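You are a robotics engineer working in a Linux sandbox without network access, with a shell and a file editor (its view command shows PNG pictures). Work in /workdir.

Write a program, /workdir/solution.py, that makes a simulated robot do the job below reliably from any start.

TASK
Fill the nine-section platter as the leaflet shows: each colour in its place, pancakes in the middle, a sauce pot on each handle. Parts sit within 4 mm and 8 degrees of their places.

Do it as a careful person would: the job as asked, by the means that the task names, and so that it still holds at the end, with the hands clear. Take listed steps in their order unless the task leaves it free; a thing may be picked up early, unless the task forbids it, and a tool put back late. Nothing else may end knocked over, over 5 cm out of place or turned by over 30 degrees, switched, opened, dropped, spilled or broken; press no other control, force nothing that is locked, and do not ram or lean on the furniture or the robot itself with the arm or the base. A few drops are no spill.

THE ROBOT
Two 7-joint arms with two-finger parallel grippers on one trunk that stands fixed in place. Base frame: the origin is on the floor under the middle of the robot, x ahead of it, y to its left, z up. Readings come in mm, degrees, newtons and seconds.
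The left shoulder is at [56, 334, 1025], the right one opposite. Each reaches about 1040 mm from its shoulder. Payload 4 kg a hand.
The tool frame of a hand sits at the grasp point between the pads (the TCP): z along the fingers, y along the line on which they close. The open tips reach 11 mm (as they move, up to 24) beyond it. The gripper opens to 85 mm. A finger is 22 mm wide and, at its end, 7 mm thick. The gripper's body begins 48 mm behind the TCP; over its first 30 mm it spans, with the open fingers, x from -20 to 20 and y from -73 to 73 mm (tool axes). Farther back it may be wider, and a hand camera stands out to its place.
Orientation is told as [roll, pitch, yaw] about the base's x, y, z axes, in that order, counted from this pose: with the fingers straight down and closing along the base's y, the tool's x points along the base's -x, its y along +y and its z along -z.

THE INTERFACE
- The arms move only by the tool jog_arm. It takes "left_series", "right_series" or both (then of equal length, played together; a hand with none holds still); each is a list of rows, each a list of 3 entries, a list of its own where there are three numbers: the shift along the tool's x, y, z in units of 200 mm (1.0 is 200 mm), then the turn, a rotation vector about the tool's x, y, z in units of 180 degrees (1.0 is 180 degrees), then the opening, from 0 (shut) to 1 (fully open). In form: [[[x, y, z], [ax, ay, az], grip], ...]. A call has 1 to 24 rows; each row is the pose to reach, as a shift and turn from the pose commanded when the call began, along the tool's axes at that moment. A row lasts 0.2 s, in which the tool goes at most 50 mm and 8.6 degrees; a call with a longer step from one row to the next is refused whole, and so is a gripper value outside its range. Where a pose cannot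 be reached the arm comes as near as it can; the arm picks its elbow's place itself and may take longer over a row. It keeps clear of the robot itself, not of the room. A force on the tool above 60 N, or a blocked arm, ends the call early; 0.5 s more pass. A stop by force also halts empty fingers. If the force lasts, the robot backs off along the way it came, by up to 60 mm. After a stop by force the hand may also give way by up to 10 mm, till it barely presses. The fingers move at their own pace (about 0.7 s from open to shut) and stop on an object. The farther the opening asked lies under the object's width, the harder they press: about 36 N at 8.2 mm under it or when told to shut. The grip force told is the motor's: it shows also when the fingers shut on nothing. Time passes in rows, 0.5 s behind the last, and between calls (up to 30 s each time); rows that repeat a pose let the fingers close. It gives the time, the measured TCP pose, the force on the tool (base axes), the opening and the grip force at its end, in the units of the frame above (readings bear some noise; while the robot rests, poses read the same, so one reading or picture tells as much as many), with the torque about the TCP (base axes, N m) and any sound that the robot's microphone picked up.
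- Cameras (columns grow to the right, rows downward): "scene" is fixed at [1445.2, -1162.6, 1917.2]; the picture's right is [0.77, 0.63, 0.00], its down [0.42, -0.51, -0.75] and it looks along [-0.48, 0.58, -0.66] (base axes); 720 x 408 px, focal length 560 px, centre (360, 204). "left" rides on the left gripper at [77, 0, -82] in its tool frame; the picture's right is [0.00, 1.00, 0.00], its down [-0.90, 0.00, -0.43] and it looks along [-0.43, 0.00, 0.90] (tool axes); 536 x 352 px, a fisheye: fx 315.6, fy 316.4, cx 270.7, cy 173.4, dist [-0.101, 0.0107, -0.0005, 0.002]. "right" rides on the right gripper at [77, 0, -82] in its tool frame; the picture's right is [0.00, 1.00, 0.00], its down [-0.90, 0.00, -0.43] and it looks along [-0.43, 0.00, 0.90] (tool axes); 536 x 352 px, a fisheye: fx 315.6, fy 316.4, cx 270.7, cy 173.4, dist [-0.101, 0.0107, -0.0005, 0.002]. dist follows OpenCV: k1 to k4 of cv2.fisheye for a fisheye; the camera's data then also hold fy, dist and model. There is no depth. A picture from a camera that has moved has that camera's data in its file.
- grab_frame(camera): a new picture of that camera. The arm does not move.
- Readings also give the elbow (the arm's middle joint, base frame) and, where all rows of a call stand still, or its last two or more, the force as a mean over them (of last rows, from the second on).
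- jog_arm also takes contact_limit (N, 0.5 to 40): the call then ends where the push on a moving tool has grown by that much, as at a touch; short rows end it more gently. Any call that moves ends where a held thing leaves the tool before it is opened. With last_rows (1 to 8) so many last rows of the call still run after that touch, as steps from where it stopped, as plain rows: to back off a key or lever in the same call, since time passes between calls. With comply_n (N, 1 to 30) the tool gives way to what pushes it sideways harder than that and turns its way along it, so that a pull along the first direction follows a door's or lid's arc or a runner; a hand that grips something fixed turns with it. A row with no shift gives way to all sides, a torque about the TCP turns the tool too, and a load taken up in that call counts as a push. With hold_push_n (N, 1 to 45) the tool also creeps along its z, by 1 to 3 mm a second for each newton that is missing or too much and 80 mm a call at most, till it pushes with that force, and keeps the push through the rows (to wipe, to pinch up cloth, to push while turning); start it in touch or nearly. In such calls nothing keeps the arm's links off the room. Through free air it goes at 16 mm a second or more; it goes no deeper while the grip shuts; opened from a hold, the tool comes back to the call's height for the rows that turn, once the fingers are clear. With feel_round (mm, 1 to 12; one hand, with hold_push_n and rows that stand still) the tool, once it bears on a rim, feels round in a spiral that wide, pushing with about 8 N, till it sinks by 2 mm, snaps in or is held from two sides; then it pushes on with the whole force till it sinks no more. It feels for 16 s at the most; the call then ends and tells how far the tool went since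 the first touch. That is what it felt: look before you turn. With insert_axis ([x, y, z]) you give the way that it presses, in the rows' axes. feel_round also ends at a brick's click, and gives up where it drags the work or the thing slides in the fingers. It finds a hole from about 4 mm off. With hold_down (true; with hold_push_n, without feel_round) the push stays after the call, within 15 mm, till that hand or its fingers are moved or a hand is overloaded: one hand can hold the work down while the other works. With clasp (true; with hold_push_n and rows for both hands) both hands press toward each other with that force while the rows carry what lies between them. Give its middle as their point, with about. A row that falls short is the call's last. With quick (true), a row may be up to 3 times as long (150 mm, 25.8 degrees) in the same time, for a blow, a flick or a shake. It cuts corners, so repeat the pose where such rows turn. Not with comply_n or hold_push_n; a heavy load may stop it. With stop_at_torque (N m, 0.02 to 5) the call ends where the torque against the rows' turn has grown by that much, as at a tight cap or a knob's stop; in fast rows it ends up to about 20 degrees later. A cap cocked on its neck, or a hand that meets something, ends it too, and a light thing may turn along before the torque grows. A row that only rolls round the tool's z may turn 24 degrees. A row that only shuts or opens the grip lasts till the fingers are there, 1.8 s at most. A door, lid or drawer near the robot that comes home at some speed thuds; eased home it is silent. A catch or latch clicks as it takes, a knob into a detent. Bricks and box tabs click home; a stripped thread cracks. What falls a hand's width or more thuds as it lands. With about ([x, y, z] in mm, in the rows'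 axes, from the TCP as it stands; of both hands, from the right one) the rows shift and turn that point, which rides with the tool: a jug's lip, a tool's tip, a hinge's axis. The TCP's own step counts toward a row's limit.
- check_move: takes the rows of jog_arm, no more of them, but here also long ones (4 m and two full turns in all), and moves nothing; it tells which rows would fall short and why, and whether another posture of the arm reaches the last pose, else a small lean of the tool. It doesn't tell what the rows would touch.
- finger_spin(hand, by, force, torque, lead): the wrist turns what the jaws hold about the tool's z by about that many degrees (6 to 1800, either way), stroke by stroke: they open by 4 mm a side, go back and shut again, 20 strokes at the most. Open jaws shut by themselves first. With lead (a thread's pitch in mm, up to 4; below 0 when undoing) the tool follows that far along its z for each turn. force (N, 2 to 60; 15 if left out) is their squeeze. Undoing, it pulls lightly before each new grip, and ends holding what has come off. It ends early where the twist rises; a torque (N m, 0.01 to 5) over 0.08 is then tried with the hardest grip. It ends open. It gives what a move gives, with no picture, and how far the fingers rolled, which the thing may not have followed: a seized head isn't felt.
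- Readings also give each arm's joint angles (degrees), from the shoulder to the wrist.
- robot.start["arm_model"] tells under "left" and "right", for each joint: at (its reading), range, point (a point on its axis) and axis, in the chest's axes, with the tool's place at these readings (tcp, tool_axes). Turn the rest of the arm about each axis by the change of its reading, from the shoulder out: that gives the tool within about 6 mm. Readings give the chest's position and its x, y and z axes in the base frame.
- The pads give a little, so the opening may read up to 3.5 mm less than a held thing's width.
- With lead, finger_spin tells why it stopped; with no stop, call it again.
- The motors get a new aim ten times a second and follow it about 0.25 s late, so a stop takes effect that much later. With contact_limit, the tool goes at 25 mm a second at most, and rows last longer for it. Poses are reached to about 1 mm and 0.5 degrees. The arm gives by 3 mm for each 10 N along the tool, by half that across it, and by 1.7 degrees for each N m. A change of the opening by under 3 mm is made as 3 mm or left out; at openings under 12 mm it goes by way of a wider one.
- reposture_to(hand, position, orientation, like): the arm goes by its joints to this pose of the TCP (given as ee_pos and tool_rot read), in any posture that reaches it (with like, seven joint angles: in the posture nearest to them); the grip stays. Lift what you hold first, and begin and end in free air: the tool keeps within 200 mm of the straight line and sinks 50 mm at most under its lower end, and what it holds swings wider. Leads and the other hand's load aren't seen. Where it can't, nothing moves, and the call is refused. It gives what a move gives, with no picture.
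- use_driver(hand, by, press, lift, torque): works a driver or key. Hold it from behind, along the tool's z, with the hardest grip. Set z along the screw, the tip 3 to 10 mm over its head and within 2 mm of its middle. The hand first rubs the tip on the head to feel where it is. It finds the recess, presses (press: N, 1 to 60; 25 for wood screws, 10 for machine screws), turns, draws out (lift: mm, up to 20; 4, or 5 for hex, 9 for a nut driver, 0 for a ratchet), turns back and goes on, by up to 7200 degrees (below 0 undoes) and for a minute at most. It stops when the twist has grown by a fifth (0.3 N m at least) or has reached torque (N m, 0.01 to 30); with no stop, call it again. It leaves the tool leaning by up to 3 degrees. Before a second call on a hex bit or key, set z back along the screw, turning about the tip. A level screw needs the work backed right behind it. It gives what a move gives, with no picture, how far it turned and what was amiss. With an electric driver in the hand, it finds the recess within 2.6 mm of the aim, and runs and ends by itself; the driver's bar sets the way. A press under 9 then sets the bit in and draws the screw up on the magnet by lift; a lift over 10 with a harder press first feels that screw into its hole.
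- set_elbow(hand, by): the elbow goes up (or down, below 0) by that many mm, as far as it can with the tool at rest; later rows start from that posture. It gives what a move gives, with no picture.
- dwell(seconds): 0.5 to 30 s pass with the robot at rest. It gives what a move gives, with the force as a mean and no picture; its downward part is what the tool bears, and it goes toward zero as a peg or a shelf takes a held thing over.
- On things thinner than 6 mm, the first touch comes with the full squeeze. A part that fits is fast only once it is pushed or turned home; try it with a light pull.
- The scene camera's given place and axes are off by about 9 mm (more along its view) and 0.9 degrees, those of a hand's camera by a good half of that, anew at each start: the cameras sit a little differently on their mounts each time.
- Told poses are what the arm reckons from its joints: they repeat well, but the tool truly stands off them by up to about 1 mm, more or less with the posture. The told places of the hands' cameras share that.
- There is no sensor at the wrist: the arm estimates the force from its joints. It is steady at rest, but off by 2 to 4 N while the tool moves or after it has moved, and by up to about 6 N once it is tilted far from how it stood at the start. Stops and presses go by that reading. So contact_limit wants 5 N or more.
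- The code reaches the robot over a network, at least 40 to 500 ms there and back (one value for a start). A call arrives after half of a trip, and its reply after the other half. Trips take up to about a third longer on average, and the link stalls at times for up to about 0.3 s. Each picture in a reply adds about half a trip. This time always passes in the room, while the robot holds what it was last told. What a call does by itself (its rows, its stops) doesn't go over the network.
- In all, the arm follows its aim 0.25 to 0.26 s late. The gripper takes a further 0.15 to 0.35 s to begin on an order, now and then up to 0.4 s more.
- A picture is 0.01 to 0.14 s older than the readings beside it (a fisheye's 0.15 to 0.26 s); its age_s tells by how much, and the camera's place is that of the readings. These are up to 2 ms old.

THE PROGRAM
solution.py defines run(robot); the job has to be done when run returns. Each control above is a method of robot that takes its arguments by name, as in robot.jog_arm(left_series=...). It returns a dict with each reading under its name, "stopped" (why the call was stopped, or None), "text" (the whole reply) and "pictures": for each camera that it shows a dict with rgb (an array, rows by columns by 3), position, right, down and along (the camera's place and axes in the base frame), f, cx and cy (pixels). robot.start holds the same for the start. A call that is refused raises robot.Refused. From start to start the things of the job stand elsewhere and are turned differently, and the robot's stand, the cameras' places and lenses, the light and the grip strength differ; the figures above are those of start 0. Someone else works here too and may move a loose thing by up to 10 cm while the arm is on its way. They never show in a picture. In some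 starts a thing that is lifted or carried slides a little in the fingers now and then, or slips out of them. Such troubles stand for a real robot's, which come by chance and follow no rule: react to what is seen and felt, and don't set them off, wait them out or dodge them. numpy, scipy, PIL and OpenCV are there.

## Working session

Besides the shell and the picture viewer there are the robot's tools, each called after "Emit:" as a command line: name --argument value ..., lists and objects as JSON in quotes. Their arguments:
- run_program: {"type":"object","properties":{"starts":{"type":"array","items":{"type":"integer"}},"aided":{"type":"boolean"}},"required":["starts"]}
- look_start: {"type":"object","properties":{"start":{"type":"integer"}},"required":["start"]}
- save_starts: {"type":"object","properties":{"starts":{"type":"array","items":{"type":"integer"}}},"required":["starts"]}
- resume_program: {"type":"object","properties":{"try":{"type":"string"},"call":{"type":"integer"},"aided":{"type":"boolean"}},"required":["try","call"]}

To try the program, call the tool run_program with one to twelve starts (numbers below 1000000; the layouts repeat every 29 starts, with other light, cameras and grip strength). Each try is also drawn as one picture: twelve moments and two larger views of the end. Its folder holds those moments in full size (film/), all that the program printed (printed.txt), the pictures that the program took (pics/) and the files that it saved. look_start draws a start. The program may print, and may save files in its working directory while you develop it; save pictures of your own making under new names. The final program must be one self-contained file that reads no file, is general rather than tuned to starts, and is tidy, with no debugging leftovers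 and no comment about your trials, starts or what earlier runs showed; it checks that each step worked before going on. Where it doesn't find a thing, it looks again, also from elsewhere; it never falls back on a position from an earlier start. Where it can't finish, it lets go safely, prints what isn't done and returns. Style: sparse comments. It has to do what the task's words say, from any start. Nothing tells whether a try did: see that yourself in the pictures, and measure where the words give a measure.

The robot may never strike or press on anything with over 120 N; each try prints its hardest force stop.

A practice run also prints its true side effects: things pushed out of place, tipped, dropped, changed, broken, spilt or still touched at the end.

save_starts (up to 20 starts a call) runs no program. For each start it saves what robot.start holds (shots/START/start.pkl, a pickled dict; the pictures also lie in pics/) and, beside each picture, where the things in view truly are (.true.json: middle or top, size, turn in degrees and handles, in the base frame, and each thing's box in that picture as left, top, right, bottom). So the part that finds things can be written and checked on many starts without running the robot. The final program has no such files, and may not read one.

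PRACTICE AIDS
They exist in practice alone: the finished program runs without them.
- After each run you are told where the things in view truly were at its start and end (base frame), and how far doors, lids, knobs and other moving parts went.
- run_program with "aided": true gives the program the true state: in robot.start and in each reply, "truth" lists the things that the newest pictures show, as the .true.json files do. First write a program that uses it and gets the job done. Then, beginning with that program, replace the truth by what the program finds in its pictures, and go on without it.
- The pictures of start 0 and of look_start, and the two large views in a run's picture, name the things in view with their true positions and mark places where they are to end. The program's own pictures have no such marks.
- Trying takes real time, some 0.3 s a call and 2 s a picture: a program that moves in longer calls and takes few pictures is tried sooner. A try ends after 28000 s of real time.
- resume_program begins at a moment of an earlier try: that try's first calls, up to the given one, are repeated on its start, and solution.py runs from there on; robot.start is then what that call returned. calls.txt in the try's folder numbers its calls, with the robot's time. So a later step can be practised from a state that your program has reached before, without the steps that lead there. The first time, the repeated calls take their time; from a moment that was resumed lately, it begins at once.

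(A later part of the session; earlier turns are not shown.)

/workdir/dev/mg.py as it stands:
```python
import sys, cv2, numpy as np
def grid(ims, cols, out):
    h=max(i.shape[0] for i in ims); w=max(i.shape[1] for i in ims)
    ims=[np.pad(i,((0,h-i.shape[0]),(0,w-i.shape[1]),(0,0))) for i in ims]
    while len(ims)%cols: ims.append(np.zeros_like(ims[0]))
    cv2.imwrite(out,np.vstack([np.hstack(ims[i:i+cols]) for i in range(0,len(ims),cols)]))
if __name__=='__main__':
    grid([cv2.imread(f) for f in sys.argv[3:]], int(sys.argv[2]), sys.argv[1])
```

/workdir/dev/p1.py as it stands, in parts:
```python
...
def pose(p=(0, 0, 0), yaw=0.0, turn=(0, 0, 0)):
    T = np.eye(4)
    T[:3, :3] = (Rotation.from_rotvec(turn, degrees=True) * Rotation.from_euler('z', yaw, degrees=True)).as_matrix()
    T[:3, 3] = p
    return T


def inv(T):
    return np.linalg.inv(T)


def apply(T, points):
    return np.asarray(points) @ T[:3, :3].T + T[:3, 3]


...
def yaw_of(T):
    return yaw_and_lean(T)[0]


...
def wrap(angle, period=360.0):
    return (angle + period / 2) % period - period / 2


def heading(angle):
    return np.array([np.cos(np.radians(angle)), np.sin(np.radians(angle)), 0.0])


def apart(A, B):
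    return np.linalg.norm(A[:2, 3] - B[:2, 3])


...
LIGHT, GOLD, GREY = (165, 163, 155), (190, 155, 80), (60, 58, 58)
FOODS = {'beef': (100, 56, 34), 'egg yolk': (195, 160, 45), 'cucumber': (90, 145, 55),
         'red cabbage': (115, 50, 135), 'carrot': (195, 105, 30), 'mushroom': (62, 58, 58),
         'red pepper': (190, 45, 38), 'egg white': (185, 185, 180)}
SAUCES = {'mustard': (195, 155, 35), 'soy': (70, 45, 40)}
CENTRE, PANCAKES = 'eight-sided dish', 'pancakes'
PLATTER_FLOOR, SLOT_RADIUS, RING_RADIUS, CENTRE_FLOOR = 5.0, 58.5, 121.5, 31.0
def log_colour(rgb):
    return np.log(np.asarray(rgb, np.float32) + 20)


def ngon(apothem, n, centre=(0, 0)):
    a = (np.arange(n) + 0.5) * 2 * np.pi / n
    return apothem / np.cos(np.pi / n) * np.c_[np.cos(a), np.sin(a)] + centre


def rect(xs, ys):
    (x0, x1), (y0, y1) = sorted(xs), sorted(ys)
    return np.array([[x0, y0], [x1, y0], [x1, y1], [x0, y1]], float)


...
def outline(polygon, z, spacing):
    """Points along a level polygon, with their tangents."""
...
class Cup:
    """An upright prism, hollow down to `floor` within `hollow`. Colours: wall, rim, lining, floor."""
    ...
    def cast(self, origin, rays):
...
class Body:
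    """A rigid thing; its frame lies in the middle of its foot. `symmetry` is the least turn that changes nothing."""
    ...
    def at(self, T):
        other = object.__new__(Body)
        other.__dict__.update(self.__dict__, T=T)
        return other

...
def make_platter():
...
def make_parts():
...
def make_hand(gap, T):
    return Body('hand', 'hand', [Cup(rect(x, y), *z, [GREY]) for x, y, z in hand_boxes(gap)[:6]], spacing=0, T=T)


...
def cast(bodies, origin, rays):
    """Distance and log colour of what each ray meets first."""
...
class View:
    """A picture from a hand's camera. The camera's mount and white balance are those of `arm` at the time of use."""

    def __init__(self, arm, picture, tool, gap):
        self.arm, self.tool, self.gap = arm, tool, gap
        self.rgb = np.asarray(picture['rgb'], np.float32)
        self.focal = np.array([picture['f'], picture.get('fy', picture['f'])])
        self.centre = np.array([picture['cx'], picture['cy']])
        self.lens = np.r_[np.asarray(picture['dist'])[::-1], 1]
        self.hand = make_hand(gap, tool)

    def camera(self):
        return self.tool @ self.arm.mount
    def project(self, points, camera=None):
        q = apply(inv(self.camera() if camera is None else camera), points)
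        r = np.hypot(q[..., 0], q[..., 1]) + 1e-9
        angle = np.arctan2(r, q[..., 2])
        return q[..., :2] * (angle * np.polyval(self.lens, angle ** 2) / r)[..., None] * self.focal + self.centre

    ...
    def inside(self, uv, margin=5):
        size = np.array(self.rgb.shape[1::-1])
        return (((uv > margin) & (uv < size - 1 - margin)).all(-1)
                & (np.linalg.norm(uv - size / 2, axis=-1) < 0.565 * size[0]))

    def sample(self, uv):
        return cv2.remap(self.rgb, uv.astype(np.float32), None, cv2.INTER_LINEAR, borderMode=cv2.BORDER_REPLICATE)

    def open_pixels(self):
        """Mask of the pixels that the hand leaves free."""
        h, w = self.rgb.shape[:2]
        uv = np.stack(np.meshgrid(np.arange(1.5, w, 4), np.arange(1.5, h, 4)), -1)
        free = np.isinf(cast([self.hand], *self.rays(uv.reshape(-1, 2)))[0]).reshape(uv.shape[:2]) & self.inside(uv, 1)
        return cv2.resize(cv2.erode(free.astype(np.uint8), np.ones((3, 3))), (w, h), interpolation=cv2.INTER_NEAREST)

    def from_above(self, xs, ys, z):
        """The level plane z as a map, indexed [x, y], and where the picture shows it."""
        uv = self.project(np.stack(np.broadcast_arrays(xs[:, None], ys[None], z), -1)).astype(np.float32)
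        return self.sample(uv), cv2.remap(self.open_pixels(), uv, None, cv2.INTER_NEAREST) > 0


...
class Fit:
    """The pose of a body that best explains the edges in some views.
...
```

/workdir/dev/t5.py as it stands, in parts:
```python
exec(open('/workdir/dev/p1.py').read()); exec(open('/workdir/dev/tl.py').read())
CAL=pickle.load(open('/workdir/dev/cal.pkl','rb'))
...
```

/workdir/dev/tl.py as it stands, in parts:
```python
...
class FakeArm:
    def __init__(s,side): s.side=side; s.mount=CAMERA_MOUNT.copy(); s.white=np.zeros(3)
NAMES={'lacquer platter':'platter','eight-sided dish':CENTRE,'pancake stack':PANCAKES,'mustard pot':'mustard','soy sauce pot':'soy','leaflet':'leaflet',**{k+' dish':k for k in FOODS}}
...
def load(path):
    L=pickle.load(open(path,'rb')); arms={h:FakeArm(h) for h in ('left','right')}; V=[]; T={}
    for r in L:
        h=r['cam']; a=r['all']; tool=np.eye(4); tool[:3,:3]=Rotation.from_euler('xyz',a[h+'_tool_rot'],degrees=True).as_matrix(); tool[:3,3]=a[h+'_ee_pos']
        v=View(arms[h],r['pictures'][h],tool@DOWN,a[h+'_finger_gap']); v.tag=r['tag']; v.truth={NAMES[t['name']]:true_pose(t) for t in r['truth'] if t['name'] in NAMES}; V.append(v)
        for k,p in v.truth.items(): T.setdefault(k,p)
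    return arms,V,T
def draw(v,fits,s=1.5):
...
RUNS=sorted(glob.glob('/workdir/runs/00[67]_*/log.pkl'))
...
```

View /workdir/v/a.png

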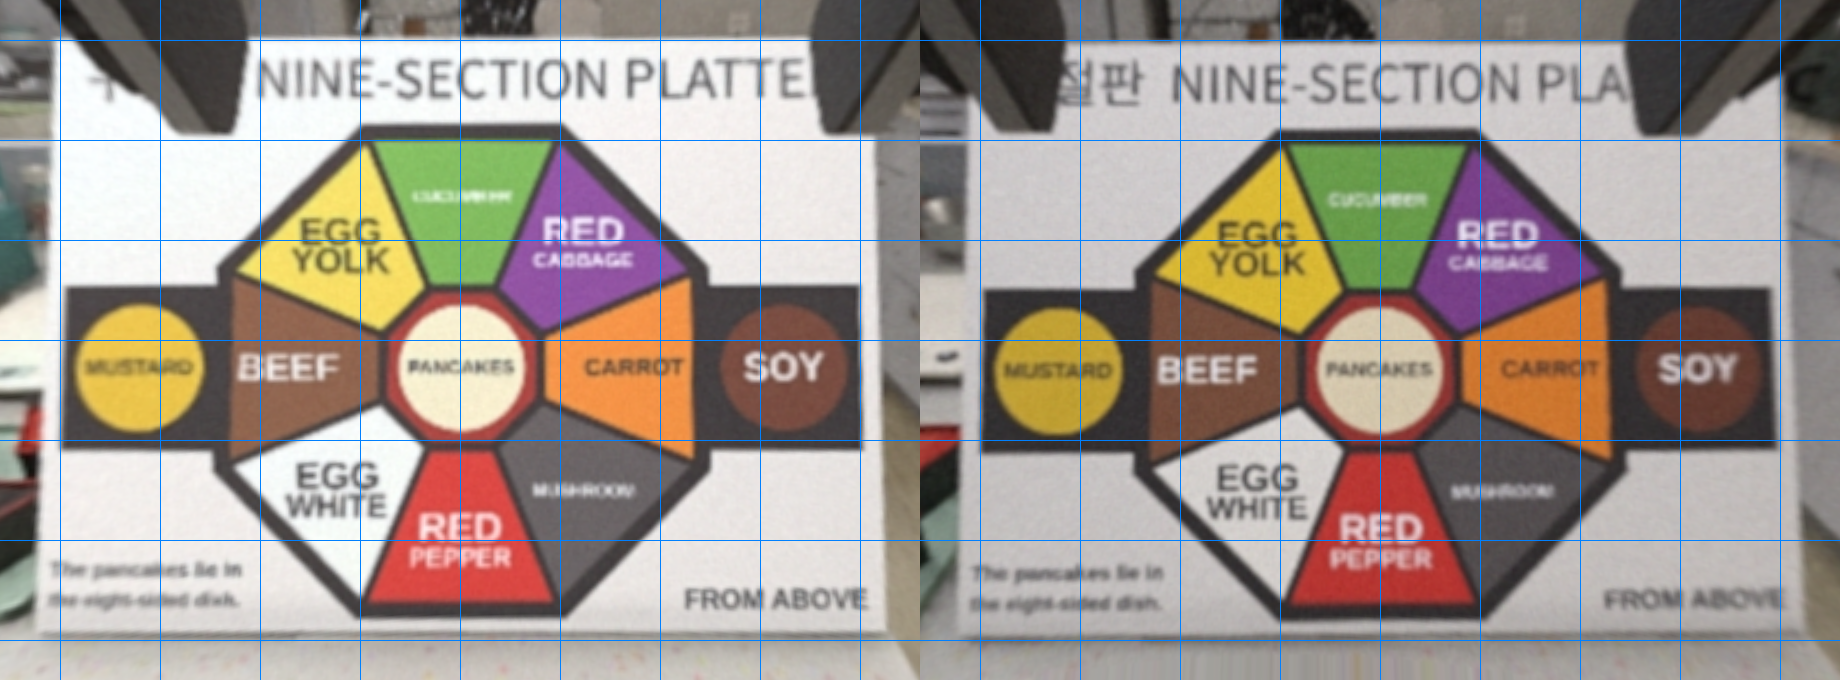

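```bash
cd /workdir && cat > dev/p2.py <<'E'


# ---------------------------------------------------------------- finding things

REDDER, DARKER, YELLOWER = np.array([[1, -1, 0], [0, -0.5, 0], [1.2, 1.2, -2.4]], np.float32)


def search_pattern(body):
    """What shows a body from above: height, map cell, polygons and the colour changes met on entering them."""
    cup = body.cups[0]
    if body.kind == 'platter':
        return 11, 4.0, [c.outer.polygon for c in body.cups if len(c.outer.polygon) <= 8], [DARKER]
    if body.kind == 'wedge':
        return body.height, 1.5, [cup.outer.polygon], [REDDER]
    if body.kind == 'centre':
        return body.height, 1.5, [cup.inner.polygon], [REDDER]
    if body.kind == 'pot':
        return body.height, 1.5, [ngon(19.7, 24)], [DARKER, YELLOWER]
    return body.height, 1.5, [ngon(22.5, 24)], [-DARKER, YELLOWER]


def proposals(view, body, ground, most):
    """Poses at which the outline of an upright body matches the picture, the best first."""
    height, cell, polygons, changes = search_pattern(body)
    camera = view.camera()
    middle = camera[:3, 3] + camera[:3, 2] * (ground - camera[2, 3]) / camera[2, 2]
    xs, ys = (middle[k] + np.arange(-270, 270, cell) for k in (0, 1))
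    rgb, seen = view.from_above(xs, ys, ground + height)
    colour = cv2.GaussianBlur(log_colour(rgb * view.balance()), (0, 0), 0.6)
    slopes = [np.gradient(colour @ change) for change in changes]
    found = [outline(polygon, 0, 4 * cell) for polygon in polygons]
    points, tangents = (np.vstack(a)[:, :2] for a in zip(*found))
    inward = np.degrees(np.arctan2(tangents[:, 0], -tangents[:, 1]))

    pad, responses = int(body.radius / cell) + 2, []
    for angle in np.radians(np.arange(0, 360, 15)):
        c, s = np.float32([np.cos(angle), np.sin(angle)])
        r = np.max([gx * c + gy * s - 0.7 * np.abs(gy * c - gx * s) for gx, gy in slopes], 0)
        r = cv2.blur(cv2.dilate(np.clip(r / 0.06 - 0.15, 0, 1), np.ones((3, 3))), (2, 2))
        responses.append(np.pad(np.where(seen, r, np.float32(0.2)), pad))
    yaws, scores = np.arange(0, max(body.symmetry, 1), 7.5), []
    for yaw in yaws:
        cells = np.rint(points @ pose(yaw=yaw)[:2, :2].T / cell + 0.5).astype(int) + pad
        bins = np.rint((inward + yaw) / 15).astype(int) % 24
        scores.append(sum(responses[b][i:i + len(xs), j:j + len(ys)] for b, (i, j) in zip(bins, cells)) / len(cells))
    score, turn, poses = np.max(scores, 0), np.argmax(scores, 0), []
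    while len(poses) < most and score.max() > 0.5:
        i, j = np.unravel_index(score.argmax(), score.shape)
        poses.append(pose((xs[i], ys[j], ground), yaws[turn[i, j]]))
        score[np.hypot(xs[:, None] - xs[i], ys - ys[j]) < 0.4 * body.radius] = 0
    return poses


def colour_gap(a, b):
    """How much two log colours differ; brightness counts less than hue."""
    change = a - b
    return float(np.linalg.norm(change - 0.6 * change.mean()))


def colour_gaps(view, body, others, kin):
    """For each of `kin`, how far the top of `body` is from its colour; None if too little of it shows."""
    cup = body.cups[0]
    top = cup.outer if cup.inner is None else cup.inner
    flat = np.vstack([outline(top.polygon * k, body.height - 1, 4)[0] for k in (0.3, 0.5, 0.7)])
    points = apply(body.T, flat)
    uv = view.project(points)
    origin, rays = view.rays(uv)
    shown = view.inside(uv) & (cast(others + [view.hand], origin, rays)[0] > np.linalg.norm(points - origin, axis=1))
    if shown.mean() < 0.4:
        return None
    colour = log_colour(np.median(view.sample(uv[shown, None])[:, 0], 0) * view.balance())
    return {k.name: colour_gap(colour, k.cups[0].colours[3]) for k in kin}


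class Sighting:
    def __init__(self, fit, gaps):
        self.T, self.quality, self.gaps = fit.T, fit.quality, gaps
        self.weight = fit.quality ** 3 * fit.count


def sightings(views, kin, others, ground):
    """All things of one kind that the views show, each once, with how well it suits each name."""
    found = []
    for view in views:
        for T in proposals(view, kin[0], ground, 2 * len(kin) + 2):
            gaps = colour_gaps(view, kin[0].at(T), others, kin)
            if gaps is None or (min(gaps.values()) > 0.6 and kin[0].kind not in ('platter', 'centre')):
                continue
            body = min(kin, key=lambda k: gaps[k.name]).at(T)
            slack = 6 if body.kind == 'platter' else 2.5
            fit = Fit(body, [view], others, [slack, slack, 1.2 * slack, 0.5, 0.5, 3.5])
            if fit.quality > 0.55 and fit.count > 0.3 * len(body.points):
                found.append(Sighting(fit, gaps))
    distinct = []
    for s in sorted(found, key=lambda s: -s.weight):
        if all(apart(s.T, other.T) > kin[0].radius for other in distinct):
            distinct.append(s)
    return distinct


# ---------------------------------------------------------------- the leaflet

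class Leaflet:
    """The leaflet as one view shows it. Its frame lies in the drawing's middle: x to the right, y up the sheet."""
    APOTHEM, HANDLE, POT, MIDDLE = 122.5, (198.0, 40.5), 160.5, 134.5

    def __init__(self, view, ground):
        self.view, self.ground = view, ground
        self.open = view.open_pixels()
        light = log_colour(view.rgb).min(2)
        dark, paper = self.border(3.5), self.border(-4.5)
        body = np.vstack([self.border(d) for d in (3.5, 14, 25)])
        around = np.vstack([self.border(d) for d in (-4.5, -9)])
        camera = view.camera()[:3, 3]
        grid = np.meshgrid(camera[0] + np.arange(150, 480, 14), camera[1] + np.arange(-260, 261, 14),
                           np.arange(-30, 31, 10), 28, 0)
        tries, random = np.stack(grid, -1).reshape(-1, 5).astype(float), np.random.default_rng(0)
        for blur, inner, outer, share in ((4, body[::4], around[::3], 1), (3, body[::2], around[::2], 0.6),
                                          (1.5, dark, paper, 0.35), (1, dark, paper, 0.2), (1, dark, paper, 0.1)):
            soft = cv2.GaussianBlur(light, (0, 0), blur)
            low, high = self.values(soft, tries, inner), self.values(soft, tries, outer)
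            score = np.nan_to_num(high - light.mean()).mean(1) - np.nan_to_num(low - light.mean()).mean(1)
            best = tries[np.argsort(-score)[:8]]
            tries = np.vstack([best, np.repeat(best, 150, 0) + random.normal(size=(1200, 5)) * (8, 8, 5, 3, 6) * share])
        self.T = self.frames(best[:1])[0]
        low, high = (self.values(light, best[:1], points)[0] for points in (dark, paper))
        self.quality = float(np.mean(high - low > 0.5))

    def border(self, depth):
        """Points that lie `depth` inside the drawing's outline."""
        length, half = np.subtract(self.HANDLE, depth)
        points = [heading(a) * (self.APOTHEM - depth) + heading(a + 90) * t
                  for a in (45, 90, 135, 225, 270, 315) for t in np.linspace(-40, 40, 9)]
        for s in (1, -1):
            points += [(s * x, k * half, 0) for x in np.linspace(135, 190, 7) for k in (1, -1)]
            points += [(s * length, y, 0) for y in np.linspace(-32, 32, 7)]
        return np.array(points)

    def frames(self, states):
        """States are x and y of the drawing's middle, yaw, backward lean and rise."""
        T = np.tile(np.eye(4), (len(states), 1, 1))
        T[:, :3, :3] = Rotation.from_euler('xz', np.c_[90 - states[:, 3], states[:, 2] - 90], degrees=True).as_matrix()
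        T[:, :3, 3] = np.c_[states[:, :2], self.ground + states[:, 4] + self.MIDDLE * np.cos(np.radians(states[:, 3]))]
        return T

    def values(self, image, states, points):
        T = self.frames(states)
        uv = self.view.project(points @ T[:, :3, :3].transpose(0, 2, 1) + T[:, None, :3, 3]).astype(np.float32)
        return np.where(cv2.remap(self.open, uv, None, cv2.INTER_NEAREST) > 0,
                        cv2.remap(image, uv, None, cv2.INTER_LINEAR), np.nan)

    def colour(self, points):
        return np.median(self.view.sample(self.view.project(apply(self.T, points))[:, None])[:, 0], 0)

    def layout(self):
        """Each part's place in the platter's frame, or None where the colours are in doubt."""
        white = 190 / self.colour(self.border(-7))
        places = {CENTRE: pose((0, 0, PLATTER_FLOOR)), PANCAKES: pose((0, 0, PLATTER_FLOOR + CENTRE_FLOOR))}
        section = [(r, t * r, 0) for r in np.linspace(50, 108, 12) for t in np.linspace(-0.3, 0.3, 9)]
        pot = [(self.POT, 0, 0) + heading(a) * r for a in range(0, 360, 15) for r in (14, 20, 26)]
        for colours, patch, radius in ((FOODS, section, SLOT_RADIUS), (SAUCES, pot, RING_RADIUS)):
            turns = [pose(yaw=a) for a in np.arange(len(colours)) * 360 / len(colours)]
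            seen = [log_colour(self.colour(apply(turn, patch)) * white) for turn in turns]
            cost = np.array([[colour_gap(s, log_colour(c)) for s in seen] for c in colours.values()])
            for name, row, k in zip(colours, cost, linear_sum_assignment(cost)[1]):
                if row[k] > min(0.5, row.min() + 0.1):
                    return None
                places[name] = turns[k] @ pose((radius, 0, PLATTER_FLOOR))
        return places

    def obstacle(self):
        cups = [Cup(rect((-213, 213), (-135, 168)), -8, 4, [LIGHT]), Cup(rect((-130, 130), (-135, 100)), -130, 0, [LIGHT])]
        return Body('leaflet', 'leaflet', cups, spacing=0, T=self.T)
E
python3 - <<'E'
s=open('/workdir/dev/p1.py').read()
s=s.replace('''    """A picture from a hand's camera. The camera's mount and white balance are those of `arm` at the time of use."""''','''    """A picture from a hand's camera. The camera's mount and white balance are those of `arm` at the time of use."""''')
s=s.replace('''        self.hand = make_hand(gap, tool)

''','''        self.hand, self.mask = make_hand(gap, tool), None

    def balance(self):
        """Gains that turn the counter's colour into LIGHT."""
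        return (np.array(LIGHT) / self.arm.white).astype(np.float32)

''')
s=s.replace('''        h, w = self.rgb.shape[:2]
        uv = np.stack(np.meshgrid(np.arange(1.5, w, 4), np.arange(1.5, h, 4)), -1)
        free = np.isinf(cast([self.hand], *self.rays(uv.reshape(-1, 2)))[0]).reshape(uv.shape[:2]) & self.inside(uv, 1)
        return cv2.resize(cv2.erode(free.astype(np.uint8), np.ones((3, 3))), (w, h), interpolation=cv2.INTER_NEAREST)
''','''        if self.mask is None:
            self.mask = self.unhidden([self.hand])
        return self.mask

    def unhidden(self, bodies):
        h, w = self.rgb.shape[:2]
        uv = np.stack(np.meshgrid(np.arange(1.5, w, 4), np.arange(1.5, h, 4)), -1)
        free = np.isinf(cast(bodies, *self.rays(uv.reshape(-1, 2)))[0]).reshape(uv.shape[:2]) & self.inside(uv, 1)
        return cv2.resize(cv2.erode(free.astype(np.uint8), np.ones((3, 3))), (w, h), interpolation=cv2.INTER_NEAREST)

    def background(self):
        """The colour of the brighter half of the picture, which is mostly counter."""
        pixels = self.rgb[::4, ::4][self.open_pixels()[::4, ::4] > 0]
        return np.median(pixels[pixels.min(1) >= np.median(pixels.min(1))], 0)
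''')
open('/workdir/dev/p1.py','w').write(s)
s=open('/workdir/dev/tl.py').read()
s=s.replace("s.white=np.zeros(3)","s.white=np.array(LIGHT,float)")
open('/workdir/dev/tl.py','w').write(s)
E
cat > dev/t6.py <<'E'
exec(open('/workdir/dev/p1.py').read()+open('/workdir/dev/p2.py').read()); exec(open('/workdir/dev/tl.py').read())
CAL=pickle.load(open('/workdir/dev/cal.pkl','rb'))
for path in RUNS:
    arms,V,T=load(path)
    v=[v for v in V if v.tag=='leaf'][0]
    for cal in (0,1):
        if cal:
            for h in arms: arms[h].mount=CAL[path,h]
        t=time.time(); L=Leaflet(v,850); lay=L.layout()
        Q=inv(T['leaflet']@pose(yaw=90))@L.T
        print(path[-18:-8],round(L.quality,2),Q[:3,3],Q[:3,2],lay and [k[:5] for k in sorted(lay,key=lambda k:yaw_of(lay[k])%360)],round(time.time()-t,1))
    print('    ',[ (v.arm.side[0],v.background().astype(int).tolist()) for v in V if v.tag in('sweep','cal')][::2])
E
export OMP_NUM_THREADS=1 OPENBLAS_NUM_THREADS=1; python3 dev/t6.py
```

```text
06_start13 0.86 [-42.38  -0.03 125.28] [-0.86 -0.    0.51] ['eight', 'panca', 'carro', 'soy', 'red c', 'cucum', 'egg y', 'beef', 'musta', 'egg w', 'red p', 'mushr'] 0.2
06_start13 0.86 [-32.22  -3.59 121.35] [-0.87  0.01  0.49] ['eight', 'panca', 'carro', 'soy', 'red c', 'cucum', 'egg y', 'beef', 'musta', 'egg w', 'red p', 'mushr'] 0.2
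     [('r', [193, 187, 169]), ('r', [170, 164, 148]), ('r', [178, 170, 154]), ('l', [158, 150, 135]), ('l', [170, 160, 144]), ('l', [183, 173, 156]), ('l', [183, 170, 154])]
06_start24 1.0 [-41.31   3.37 121.79] [-0.87  0.01  0.49] ['eight', 'panca', 'carro', 'soy', 'red c', 'cucum', 'egg y', 'beef', 'musta', 'egg w', 'red p', 'mushr'] 0.1
06_start24 1.0 [-35.41  -1.16 122.64] [-0.87 -0.    0.5 ] ['eight', 'panca', 'carro', 'soy', 'red c', 'cucum', 'egg y', 'beef', 'musta', 'egg w', 'red p', 'mushr'] 0.1
     [('r', [223, 219, 212]), ('r', [217, 213, 207]), ('r', [201, 196, 190]), ('l', [182, 171, 162]), ('l', [178, 165, 158]), ('l', [201, 189, 181]), ('l', [193, 181, 174])]
006_start5 0.97 [-26.41  -4.36 118.06] [-0.87 -0.    0.5 ] ['eight', 'panca', 'carro', 'soy', 'red c', 'cucum', 'egg y', 'beef', 'musta', 'egg w', 'red p', 'mushr'] 0.1
006_start5 0.97 [-35.94  -0.54 119.31] [-0.87  0.    0.49] ['eight', 'panca', 'carro', 'soy', 'red c', 'cucum', 'egg y', 'beef', 'musta', 'egg w', 'red p', 'mushr'] 0.1
     [('r', [193, 184, 169]), ('r', [186, 176, 162]), ('r', [190, 180, 165]), ('l', [148, 137, 110]), ('l', [170, 174, 165]), ('l', [157, 159, 152]), ('l', [158, 161, 154])]
07_start16 0.97 [-37.55   3.07 114.64] [-0.87 -0.    0.49] ['eight', 'panca', 'carro', 'soy', 'red c', 'cucum', 'egg y', 'beef', 'musta', 'egg w', 'red p', 'mushr'] 0.2
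07_start16 0.96 [-33.48   0.69 122.22] [-0.87 -0.    0.5 ] ['eight', 'panca', 'carro', 'soy', 'red c', 'cucum', 'egg y', 'beef', 'musta', 'egg w', 'red p', 'mushr'] 0.1
     [('r', [194, 189, 181]), ('r', [185, 181, 174]), ('r', [190, 183, 175]), ('l', [150, 135, 112]), ('l', [173, 168, 155]), ('l', [180, 174, 161]), ('l', [177, 172, 159])]
07_start19 0.98 [-38.29   5.04 119.49] [-0.87 -0.01  0.49] ['eight', 'panca', 'carro', 'soy', 'red c', 'cucum', 'egg y', 'beef', 'musta', 'egg w', 'red p', 'mushr'] 0.2
07_start19 0.98 [-35.29   2.23 118.48] [-0.86  0.    0.5 ] ['eight', 'panca', 'carro', 'soy', 'red c', 'cucum', 'egg y', 'beef', 'musta', 'egg w', 'red p', 'mushr'] 0.1
     [('r', [197, 199, 192]), ('r', [173, 174, 168]), ('r', [192, 192, 186]), ('l', [190, 174, 161]), ('l', [216, 204, 190]), ('l', [205, 192, 179]), ('l', [193, 181, 169])]
07_start25 0.94 [-29.65   9.33 117.85] [-0.87  0.    0.49] ['eight', 'panca', 'carro', 'soy', 'red c', 'cucum', 'egg y', 'beef', 'musta', 'egg w', 'red p', 'mushr'] 0.1
07_start25 0.94 [-34.42   2.18 121.79] [-0.87  0.    0.5 ] ['eight', 'panca', 'carro', 'soy', 'red c', 'cucum', 'egg y', 'beef', 'musta', 'egg w', 'red p', 'mushr'] 0.2
     [('r', [171, 181, 185]), ('r', [143, 152, 156]), ('r', [152, 159, 162]), ('l', [187, 177, 154]), ('l', [169, 171, 167]), ('l', [179, 182, 178]), ('l', [188, 190, 187])]
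07_start27 1.0 [-46.09  -6.39 115.76] [-0.86  0.    0.51] ['eight', 'panca', 'carro', 'soy', 'red c', 'cucum', 'egg y', 'beef', 'musta', 'egg w', 'red p', 'mushr'] 0.2
07_start27 1.0 [-33.3   0.1 119.8] [-0.87 -0.01  0.5 ] ['eight', 'panca', 'carro', 'soy', 'red c', 'cucum', 'egg y', 'beef', 'musta', 'egg w', 'red p', 'mushr'] 0.1
     [('r', [172, 168, 163]), ('r', [165, 159, 156]), ('r', [165, 158, 155]), ('l', [158, 159, 157]), ('l', [180, 183, 181]), ('l', [192, 192, 192]), ('l', [166, 167, 167])]
07_start53 1.0 [-33.78  -0.95 119.84] [-0.86  0.01  0.5 ] ['eight', 'panca', 'carro', 'soy', 'red c', 'cucum', 'egg y', 'beef', 'musta', 'egg w', 'red p', 'mushr'] 0.1
07_start53 1.0 [-35.33  -2.82 119.57] [-0.86 -0.    0.51] ['eight', 'panca', 'carro', 'soy', 'red c', 'cucum', 'egg y', 'beef', 'musta', 'egg w', 'red p', 'mushr'] 0.1
     [('r', [180, 177, 172]), ('r', [170, 167, 163]), ('r', [190, 186, 182]), ('l', [183, 176, 164]), ('l', [162, 153, 145]), ('l', [165, 158, 149]), ('l', [169, 159, 151])]
007_start7 0.98 [-42.32  -4.67 119.07] [-0.87  0.    0.5 ] ['eight', 'panca', 'carro', 'soy', 'red c', 'cucum', 'egg y', 'beef', 'musta', 'egg w', 'red p', 'mushr'] 0.1
007_start7 0.98 [-33.06   0.78 121.03] [-0.88  0.    0.47] ['eight', 'panca', 'carro', 'soy', 'red c', 'cucum', 'egg y', 'beef', 'musta', 'egg w', 'red p', 'mushr'] 0.1
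     [('r', [159, 156, 149]), ('r', [155, 150, 144]), ('r', [155, 150, 143]), ('l', [152, 147, 136]), ('l', [147, 146, 139]), ('l', [153, 150, 142]), ('l', [153, 149, 141])]
```

```bash
cd /workdir && sed -i 's/np.arange(-30, 31, 10), 28, 0)/np.arange(-30, 31, 10), 29, 0)/' dev/p2.py && cat > dev/t7.py <<'E'
exec(open('/workdir/dev/p1.py').read()+open('/workdir/dev/p2.py').read()); exec(open('/workdir/dev/tl.py').read())
CAL=pickle.load(open('/workdir/dev/cal.pkl','rb')); parts=make_parts(); P=make_platter()
for path in RUNS:
    arms,V,T=load(path); print(path)
    vs=[v for v in V if v.tag=='sweep']
    for h,a in arms.items(): a.white=np.median([v.background() for v in V if v.arm is a and v.tag in('sweep','cal')],0)
    for kind in ('platter','wedge','centre','stack','pot'):
        if kind=='wedge':
            for h in arms: arms[h].mount=CAL[path,h]
        kin=[P] if kind=='platter' else [p for p in parts.values() if p.kind==kind]
        t=time.time(); S=sightings(vs,kin,[] if kind=='platter' else [P.at(T['platter'])],850); out=[]
        for s in S:
            n=min(s.gaps,key=s.gaps.get); e=s.T[:3,3]-T[n][:3,3] if n in T else np.full(3,999); sym=kin[0].symmetry; g=sorted(s.gaps.values())
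            ye=wrap(yaw_of(s.T)-yaw_of(T[n]),sym) if sym and n in T else 0
            out.append('%s q%.2f c%.2f/%.2f e%.1f,%.1f,%.0f'%(n[:5],s.quality,g[0],g[min(1,len(g)-1)],np.hypot(*e[:2]),e[2],ye))
        print('  ',kind,len(S),'%.1fs'%(time.time()-t),' | '.join(out))
E
export OMP_NUM_THREADS=1 OPENBLAS_NUM_THREADS=1; python3 dev/t7.py
```

```text
/workdir/runs/006_start13/log.pkl
   platter 1 0.3s platt q0.92 c0.22/0.22 e7.4,-3.5,0
   wedge 8 1.5s carro q0.93 c0.27/0.31 e3.1,-2.5,1 | egg y q0.91 c0.28/0.33 e2.2,-2.3,-1 | cucum q0.84 c0.29/0.43 e2.7,-3.7,-0 | mushr q0.82 c0.12/0.51 e6.4,-4.3,-1 | beef q0.83 c0.13/0.40 e2.8,-4.0,-1 | red c q0.84 c0.36/0.43 e1.4,-3.6,-1 | red p q0.71 c0.21/0.34 e4.6,-4.9,-1 | egg w q0.72 c0.13/0.52 e3.1,-3.5,1
   centre 1 0.7s eight q0.83 c0.14/0.14 e3.7,-2.3,0
   stack 2 0.4s panca q0.58 c0.09/0.09 e2.6,-2.6,0 | panca q0.60 c0.51/0.51 e101.5,-4.1,0
   pot 2 0.8s musta q0.82 c0.12/0.89 e5.0,-5.6,0 | soy q0.75 c0.25/1.02 e9.4,-4.3,0
/workdir/runs/006_start24/log.pkl
   platter 1 0.3s platt q0.92 c0.22/0.22 e6.3,-9.7,-0
   wedge 8 1.8s egg y q0.91 c0.19/0.35 e2.5,-1.9,-0 | cucum q0.87 c0.18/0.43 e4.0,-3.3,-0 | carro q0.89 c0.30/0.31 e5.4,-1.8,-0 | red c q0.83 c0.32/0.42 e2.7,-3.5,-0 | mushr q0.80 c0.42/0.65 e1.6,-3.7,0 | beef q0.78 c0.23/0.36 e3.3,-4.0,-0 | red p q0.71 c0.30/0.34 e3.3,-4.6,1 | egg w q0.70 c0.11/0.55 e6.7,-3.2,-1
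   centre 1 0.8s eight q0.87 c0.19/0.19 e2.4,-1.4,-1
   stack 1 0.5s panca q0.64 c0.09/0.09 e6.3,-3.1,0
   pot 2 1.0s soy q0.85 c0.07/0.96 e6.8,-5.0,0 | musta q0.75 c0.28/0.67 e11.7,-5.7,0
/workdir/runs/006_start5/log.pkl
   platter 1 0.4s platt q0.90 c0.56/0.56 e6.1,-10.5,-0
   wedge 7 2.0s red c q0.92 c0.30/0.44 e1.5,-4.8,0 | carro q0.92 c0.22/0.28 e0.9,-3.5,-1 | egg y q0.91 c0.09/0.35 e1.1,-2.7,-0 | cucum q0.92 c0.16/0.47 e2.4,-4.4,-0 | beef q0.83 c0.19/0.37 e3.3,-4.8,-0 | mushr q0.80 c0.15/0.48 e3.5,-4.0,-0 | egg w q0.75 c0.09/0.57 e0.6,-3.3,-0
   centre 1 0.7s eight q0.91 c0.12/0.12 e0.8,-1.7,-2
   stack 1 0.5s panca q0.69 c0.19/0.19 e1.8,-3.3,0
   pot 2 0.9s soy q0.85 c0.24/0.95 e0.4,-3.2,0 | musta q0.75 c0.26/0.67 e8.9,-6.0,0
/workdir/runs/007_start16/log.pkl
   platter 1 0.3s platt q0.90 c0.24/0.24 e2.5,-3.3,-0
   wedge 8 1.6s carro q0.96 c0.29/0.32 e1.6,-2.3,-0 | red c q0.90 c0.22/0.44 e3.2,-4.9,0 | beef q0.86 c0.21/0.35 e3.3,-3.5,0 | egg y q0.84 c0.17/0.41 e4.1,-2.9,0 | mushr q0.84 c0.08/0.55 e8.8,-2.9,-1 | cucum q0.77 c0.23/0.46 e4.8,-4.3,-1 | egg w q0.68 c0.14/0.52 e2.0,-3.4,-0 | beef q0.66 c0.35/0.38 e216.0,-3.0,2
   centre 1 0.7s eight q0.92 c0.16/0.16 e1.8,-1.7,-2
   stack 2 0.4s panca q0.61 c0.08/0.08 e2.0,-3.3,0 | panca q0.60 c0.44/0.44 e160.7,-4.0,0
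   pot 2 0.8s musta q0.71 c0.48/0.49 e4.7,-4.5,0 | soy q0.68 c0.21/1.07 e2.2,-3.7,0
/workdir/runs/007_start19/log.pkl
   platter 1 0.3s platt q0.91 c0.33/0.33 e2.4,3.6,0
   wedge 7 1.7s red c q0.93 c0.29/0.44 e1.2,-4.5,0 | cucum q0.89 c0.17/0.46 e2.3,-3.6,1 | egg y q0.89 c0.10/0.35 e1.3,-2.3,-0 | egg w q0.85 c0.10/0.56 e1.7,-4.0,1 | mushr q0.81 c0.02/0.54 e5.2,-3.2,-0 | beef q0.72 c0.17/0.41 e2.7,-4.3,0 | carro q0.84 c0.21/0.27 e0.2,-3.2,-1
   centre 1 0.7s eight q0.88 c0.13/0.13 e0.8,-2.0,0
   stack 0 0.5s 
   pot 2 1.0s soy q0.97 c0.17/0.96 e0.5,-2.3,0 | musta q0.77 c0.37/0.59 e11.8,-7.7,0
/workdir/runs/007_start25/log.pkl
   platter 1 0.3s platt q0.85 c0.28/0.28 e6.2,-3.3,1
   wedge 8 1.7s red c q0.96 c0.22/0.45 e0.9,-3.8,-0 | egg y q0.87 c0.16/0.42 e1.9,-3.1,0 | cucum q0.84 c0.23/0.46 e2.4,-4.4,0 | carro q0.78 c0.16/0.29 e2.0,-4.2,-0 | mushr q0.87 c0.12/0.54 e4.9,-2.8,-1 | egg w q0.72 c0.12/0.54 e1.3,-4.1,0 | beef q0.73 c0.24/0.37 e4.3,-2.9,-1 | red p q0.84 c0.40/0.42 e3.6,-2.2,-2
   centre 1 0.7s eight q0.91 c0.21/0.21 e1.6,-0.8,1
   stack 2 0.4s panca q0.86 c0.60/0.60 e99.1,-3.4,0 | panca q0.64 c0.11/0.11 e1.5,-2.8,0
   pot 2 0.9s soy q0.83 c0.08/0.98 e2.1,-3.2,0 | musta q0.68 c0.44/0.50 e2.5,-4.4,0
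/workdir/runs/007_start27/log.pkl
   platter 1 0.4s platt q0.88 c0.41/0.41 e12.9,6.1,-1
   wedge 8 1.8s red c q0.88 c0.18/0.47 e2.1,-3.4,-0 | cucum q0.85 c0.35/0.39 e1.3,-2.5,0 | egg y q0.86 c0.23/0.35 e1.0,-2.1,-1 | mushr q0.78 c0.12/0.52 e3.7,-4.3,-0 | carro q0.88 c0.23/0.33 e0.2,-3.3,-0 | beef q0.72 c0.17/0.39 e1.7,-4.2,-0 | egg w q0.69 c0.20/0.45 e1.9,-3.9,-0 | red p q0.67 c0.26/0.33 e3.7,-4.9,-0
   centre 1 0.8s eight q0.77 c0.27/0.27 e1.6,-1.4,1
   stack 0 0.4s 
   pot 2 0.9s soy q0.84 c0.12/0.97 e2.2,-4.0,0 | musta q0.56 c0.19/0.79 e1.8,-6.0,0
/workdir/runs/007_start53/log.pkl
   platter 1 0.4s platt q0.93 c0.28/0.28 e5.1,7.3,-0
   wedge 8 1.8s egg y q0.95 c0.19/0.35 e1.7,-2.5,-0 | red c q0.93 c0.35/0.44 e2.5,-3.8,-0 | cucum q0.94 c0.17/0.44 e1.2,-1.9,-0 | egg w q0.88 c0.08/0.58 e4.4,-3.1,-1 | mushr q0.81 c0.42/0.65 e1.0,-3.9,-0 | beef q0.79 c0.23/0.35 e3.4,-4.2,-0 | red p q0.69 c0.32/0.34 e1.4,-5.9,1 | beef q0.63 c0.33/0.36 e722.0,-4.1,-175
   centre 1 0.9s eight q0.95 c0.20/0.20 e3.0,-0.7,-1
   stack 1 0.5s panca q0.77 c0.19/0.19 e6.9,-3.6,0
   pot 2 1.0s soy q0.92 c0.04/0.94 e4.0,-2.9,0 | musta q0.63 c0.31/0.62 e10.9,-4.7,0
/workdir/runs/007_start7/log.pkl
   platter 1 0.5s platt q0.91 c0.25/0.25 e9.0,5.6,1
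   wedge 8 2.1s egg y q0.92 c0.31/0.33 e761.4,-3.4,-171 | beef q0.85 c0.15/0.40 e2.7,-3.7,-0 | red c q0.96 c0.30/0.45 e1.3,-5.0,0 | cucum q0.84 c0.19/0.43 e1.8,-3.5,-0 | egg w q0.85 c0.11/0.55 e2.5,-3.9,0 | egg y q0.86 c0.16/0.40 e4.0,-3.8,-0 | mushr q0.74 c0.11/0.51 e3.1,-4.1,-0 | red p q0.66 c0.21/0.35 e2.9,-4.7,-1
   centre 1 0.8s eight q0.93 c0.22/0.22 e1.2,-1.4,2
   stack 0 0.5s 
   pot 2 1.0s soy q0.92 c0.08/0.95 e1.0,-2.9,0 | musta q0.56 c0.38/0.72 e0.3,-3.3,0
```

```bash
cd /workdir && cat > dev/t8.py <<'E'
exec(open('/workdir/dev/p1.py').read()+open('/workdir/dev/p2.py').read()); exec(open('/workdir/dev/tl.py').read())
CAL=pickle.load(open('/workdir/dev/cal.pkl','rb')); parts=make_parts(); P=make_platter()
col={}; err={}
for path in RUNS:
    arms,V,T=load(path)
    for h,a in arms.items(): a.white=np.median([v.background() for v in V if v.arm is a and v.tag in('sweep','cal')],0); a.mount=CAL[path,h]
    B={n:(parts[n] if n in parts else P).at(T[n]) for n in T if n!='leaflet'}
    for v in V:
        if v.tag not in('sweep','hover'): continue
        for n in parts:
            if n not in B or n not in v.truth: continue
            b=B[n]; oth=[o for k,o in B.items() if k!=n and apart(o.T,b.T)<170]
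            d=v.camera()[:3,3]-b.T[:3,3]
            if np.hypot(*d[:2])>d[2]*.9: continue
            f=Fit(b,[v],oth,[2,2,4,.3,.3,2])
            if f.count<.3*len(b.points): continue
            err.setdefault((n,v.tag),[]).append([*(f.T[:3,3]-b.T[:3,3]),f.quality,f.count])
            cup=b.cups[0]; top=cup.outer if cup.inner is None else cup.inner
            uv=v.project(apply(f.T,np.vstack([outline(top.polygon*k,b.height-1,4)[0] for k in (.3,.5,.7)])))
            if v.inside(uv).all(): col.setdefault(n,[]).append(np.median(v.sample(uv[:,None])[:,0],0)*v.balance())
for k,e in sorted(err.items()): e=np.array(e); print(k,len(e),'mean',e.mean(0),'sd',e.std(0)[:4],'minq',e[:,3].min().round(2))
for k,c in col.items(): c=np.array(c); l=log_colour(c); print(k,len(c),np.median(c,0).round(),'sd rg,bg,l',np.std([l[:,0]-l[:,1],l[:,2]-l[:,1],l.mean(1)],1),'maxgap',max(colour_gap(x,log_colour(np.median(c,0))) for x in l).__round__(2))
print({n:T[n][2,3] for n in T})
E
export OMP_NUM_THREADS=1 OPENBLAS_NUM_THREADS=1; python3 dev/t8.py
```

```text
('beef', 'sweep') 17 mean [ -0.15  -0.04  -1.21   0.62 152.41] sd [0.97 0.92 0.7  0.14] minq 0.26
('carrot', 'hover') 13 mean [ -0.44  -0.28  -0.59   0.68 155.15] sd [0.62 0.92 0.96 0.07] minq 0.54
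('carrot', 'sweep') 15 mean [  0.09   1.08  -0.64   0.81 151.53] sd [0.94 0.86 1.39 0.12] minq 0.6
('cucumber', 'sweep') 12 mean [ -0.15  -0.35  -0.42   0.85 165.75] sd [1.05 0.59 1.05 0.06] minq 0.73
('egg white', 'hover') 16 mean [ -0.17  -0.08  -0.64   0.72 135.56] sd [0.55 0.53 1.22 0.1 ] minq 0.46
('egg white', 'sweep') 13 mean [  0.07   0.7    0.08   0.73 158.08] sd [0.68 0.81 1.87 0.06] minq 0.56
('egg yolk', 'sweep') 13 mean [ -0.25  -0.22  -0.66   0.8  159.85] sd [0.86 0.45 0.77 0.14] minq 0.48
('eight-sided dish', 'hover') 13 mean [ -0.25   0.26   0.61   0.85 150.92] sd [0.44 0.43 0.68 0.08] minq 0.72
('eight-sided dish', 'sweep') 13 mean [ -0.1    1.18  -0.13   0.84 141.08] sd [0.7  0.91 1.08 0.1 ] minq 0.67
('mushroom', 'sweep') 8 mean [ -0.79  -0.23  -0.53   0.7  156.  ] sd [0.66 0.46 0.88 0.08] minq 0.58
('mustard', 'hover') 23 mean [-0.14 -0.26 -0.32  0.59 47.61] sd [0.45 0.57 0.86 0.17] minq 0.34
('mustard', 'sweep') 15 mean [-0.27  0.16 -0.27  0.57 53.6 ] sd [0.49 0.37 0.93 0.05] minq 0.49
('pancakes', 'hover') 22 mean [ 0.09 -0.27  0.09  0.59 42.73] sd [0.53 0.45 1.15 0.11] minq 0.43
('pancakes', 'sweep') 17 mean [-0.16  0.2   0.24  0.55 45.06] sd [0.28 0.52 1.09 0.14] minq 0.19
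('red cabbage', 'sweep') 16 mean [ -0.29  -0.76  -1.7    0.82 152.62] sd [0.97 0.46 1.23 0.09] minq 0.63
('red pepper', 'sweep') 6 mean [ -0.53  -0.71  -2.14   0.65 178.  ] sd [1.12 0.68 0.86 0.02] minq 0.62
('soy', 'hover') 22 mean [-0.27  0.06 -0.05  0.68 50.59] sd [0.48 0.44 1.14 0.22] minq 0.22
('soy', 'sweep') 16 mean [-0.19  0.58  0.38  0.73 54.44] sd [0.65 0.64 0.93 0.13] minq 0.58
mushroom 8 [51. 47. 45.] sd rg,bg,l [0.01 0.01 0.21] maxgap 0.3
red pepper 6 [134.  42.  35.] sd rg,bg,l [0.06 0.05 0.2 ] maxgap 0.27
beef 15 [91. 60. 41.] sd rg,bg,l [0.01 0.03 0.18] maxgap 0.25
egg yolk 13 [164. 138.  47.] sd rg,bg,l [0.01 0.05 0.16] maxgap 0.23
cucumber 12 [ 83. 116.  61.] sd rg,bg,l [0.02 0.05 0.19] maxgap 0.26
red cabbage 16 [76. 43. 85.] sd rg,bg,l [0.14 0.21 0.18] maxgap 0.46
carrot 25 [157.  95.  42.] sd rg,bg,l [0.09 0.18 0.15] maxgap 0.77
egg white 22 [153. 150. 141.] sd rg,bg,l [0.02 0.02 0.22] maxgap 0.51
pancakes 38 [189. 178. 145.] sd rg,bg,l [0.01 0.03 0.2 ] maxgap 0.6
soy 38 [71. 52. 49.] sd rg,bg,l [0.09 0.05 0.32] maxgap 0.59
eight-sided dish 26 [102.  31.  27.] sd rg,bg,l [0.21 0.04 0.28] maxgap 0.99
mustard 37 [188. 159.  50.] sd rg,bg,l [0.04 0.25 0.27] maxgap 0.68
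{'platter': np.float64(850.0), 'cucumber': np.float64(854.0), 'egg yolk': np.float64(854.0), 'beef': np.float64(854.0), 'egg white': np.float64(854.0), 'red pepper': np.float64(854.0), 'mushroom': np.float64(854.0), 'carrot': np.float64(854.0), 'red cabbage': np.float64(854.0), 'eight-sided dish': np.float64(854.0), 'pancakes': np.float64(854.0), 'mustard': np.float64(854.0), 'soy': np.float64(854.0), 'leaflet': np.float64(850.0)}
```

```bash
cd /workdir && cat > dev/t9.py <<'E'
exec(open('/workdir/dev/p1.py').read()+open('/workdir/dev/p2.py').read()); exec(open('/workdir/dev/tl.py').read())
CAL=pickle.load(open('/workdir/dev/cal.pkl','rb')); parts=make_parts(); P=make_platter()
ims={}
for path in RUNS:
    arms,V,T=load(path)
    for h,a in arms.items(): a.white=np.median([v.background() for v in V if v.arm is a and v.tag in('sweep','cal')],0); a.mount=CAL[path,h]
    B={n:(parts[n] if n in parts else P).at(T[n]) for n in T if n!='leaflet'}
    for n in sys.argv[1:]:
        c=[v for v in V if v.tag in('sweep','hover') and n in v.truth]
        v=min(c,key=lambda v:np.linalg.norm(v.project(B[n].T[:3,3])-v.centre)+100*(v.tag=='sweep'))
        b=B[n]; oth=[o for k,o in B.items() if k!=n and apart(o.T,b.T)<170]
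        f=Fit(b,[v],oth,[2,2,3,.3,.3,2]); u=(v.project(b.T[:3,3]+(0,0,15))*1.5).astype(int); im=np.pad(draw(v,[f],1.5),((200,200),(200,200),(0,0)))[u[1]+100:u[1]+300,u[0]+100:u[0]+300].copy()
        cv2.putText(im,'%.2f %d'%(f.quality,f.count),(3,14),0,.5,(255,0,0),2); ims.setdefault(n,[]).append(im)
grid(sum(ims.values(),[]),9,'/workdir/v/a.png')
E
export OMP_NUM_THREADS=1 OPENBLAS_NUM_THREADS=1; python3 dev/t9.py pancakes mustard soy 'red pepper' beef
```

```text
(no output)
```

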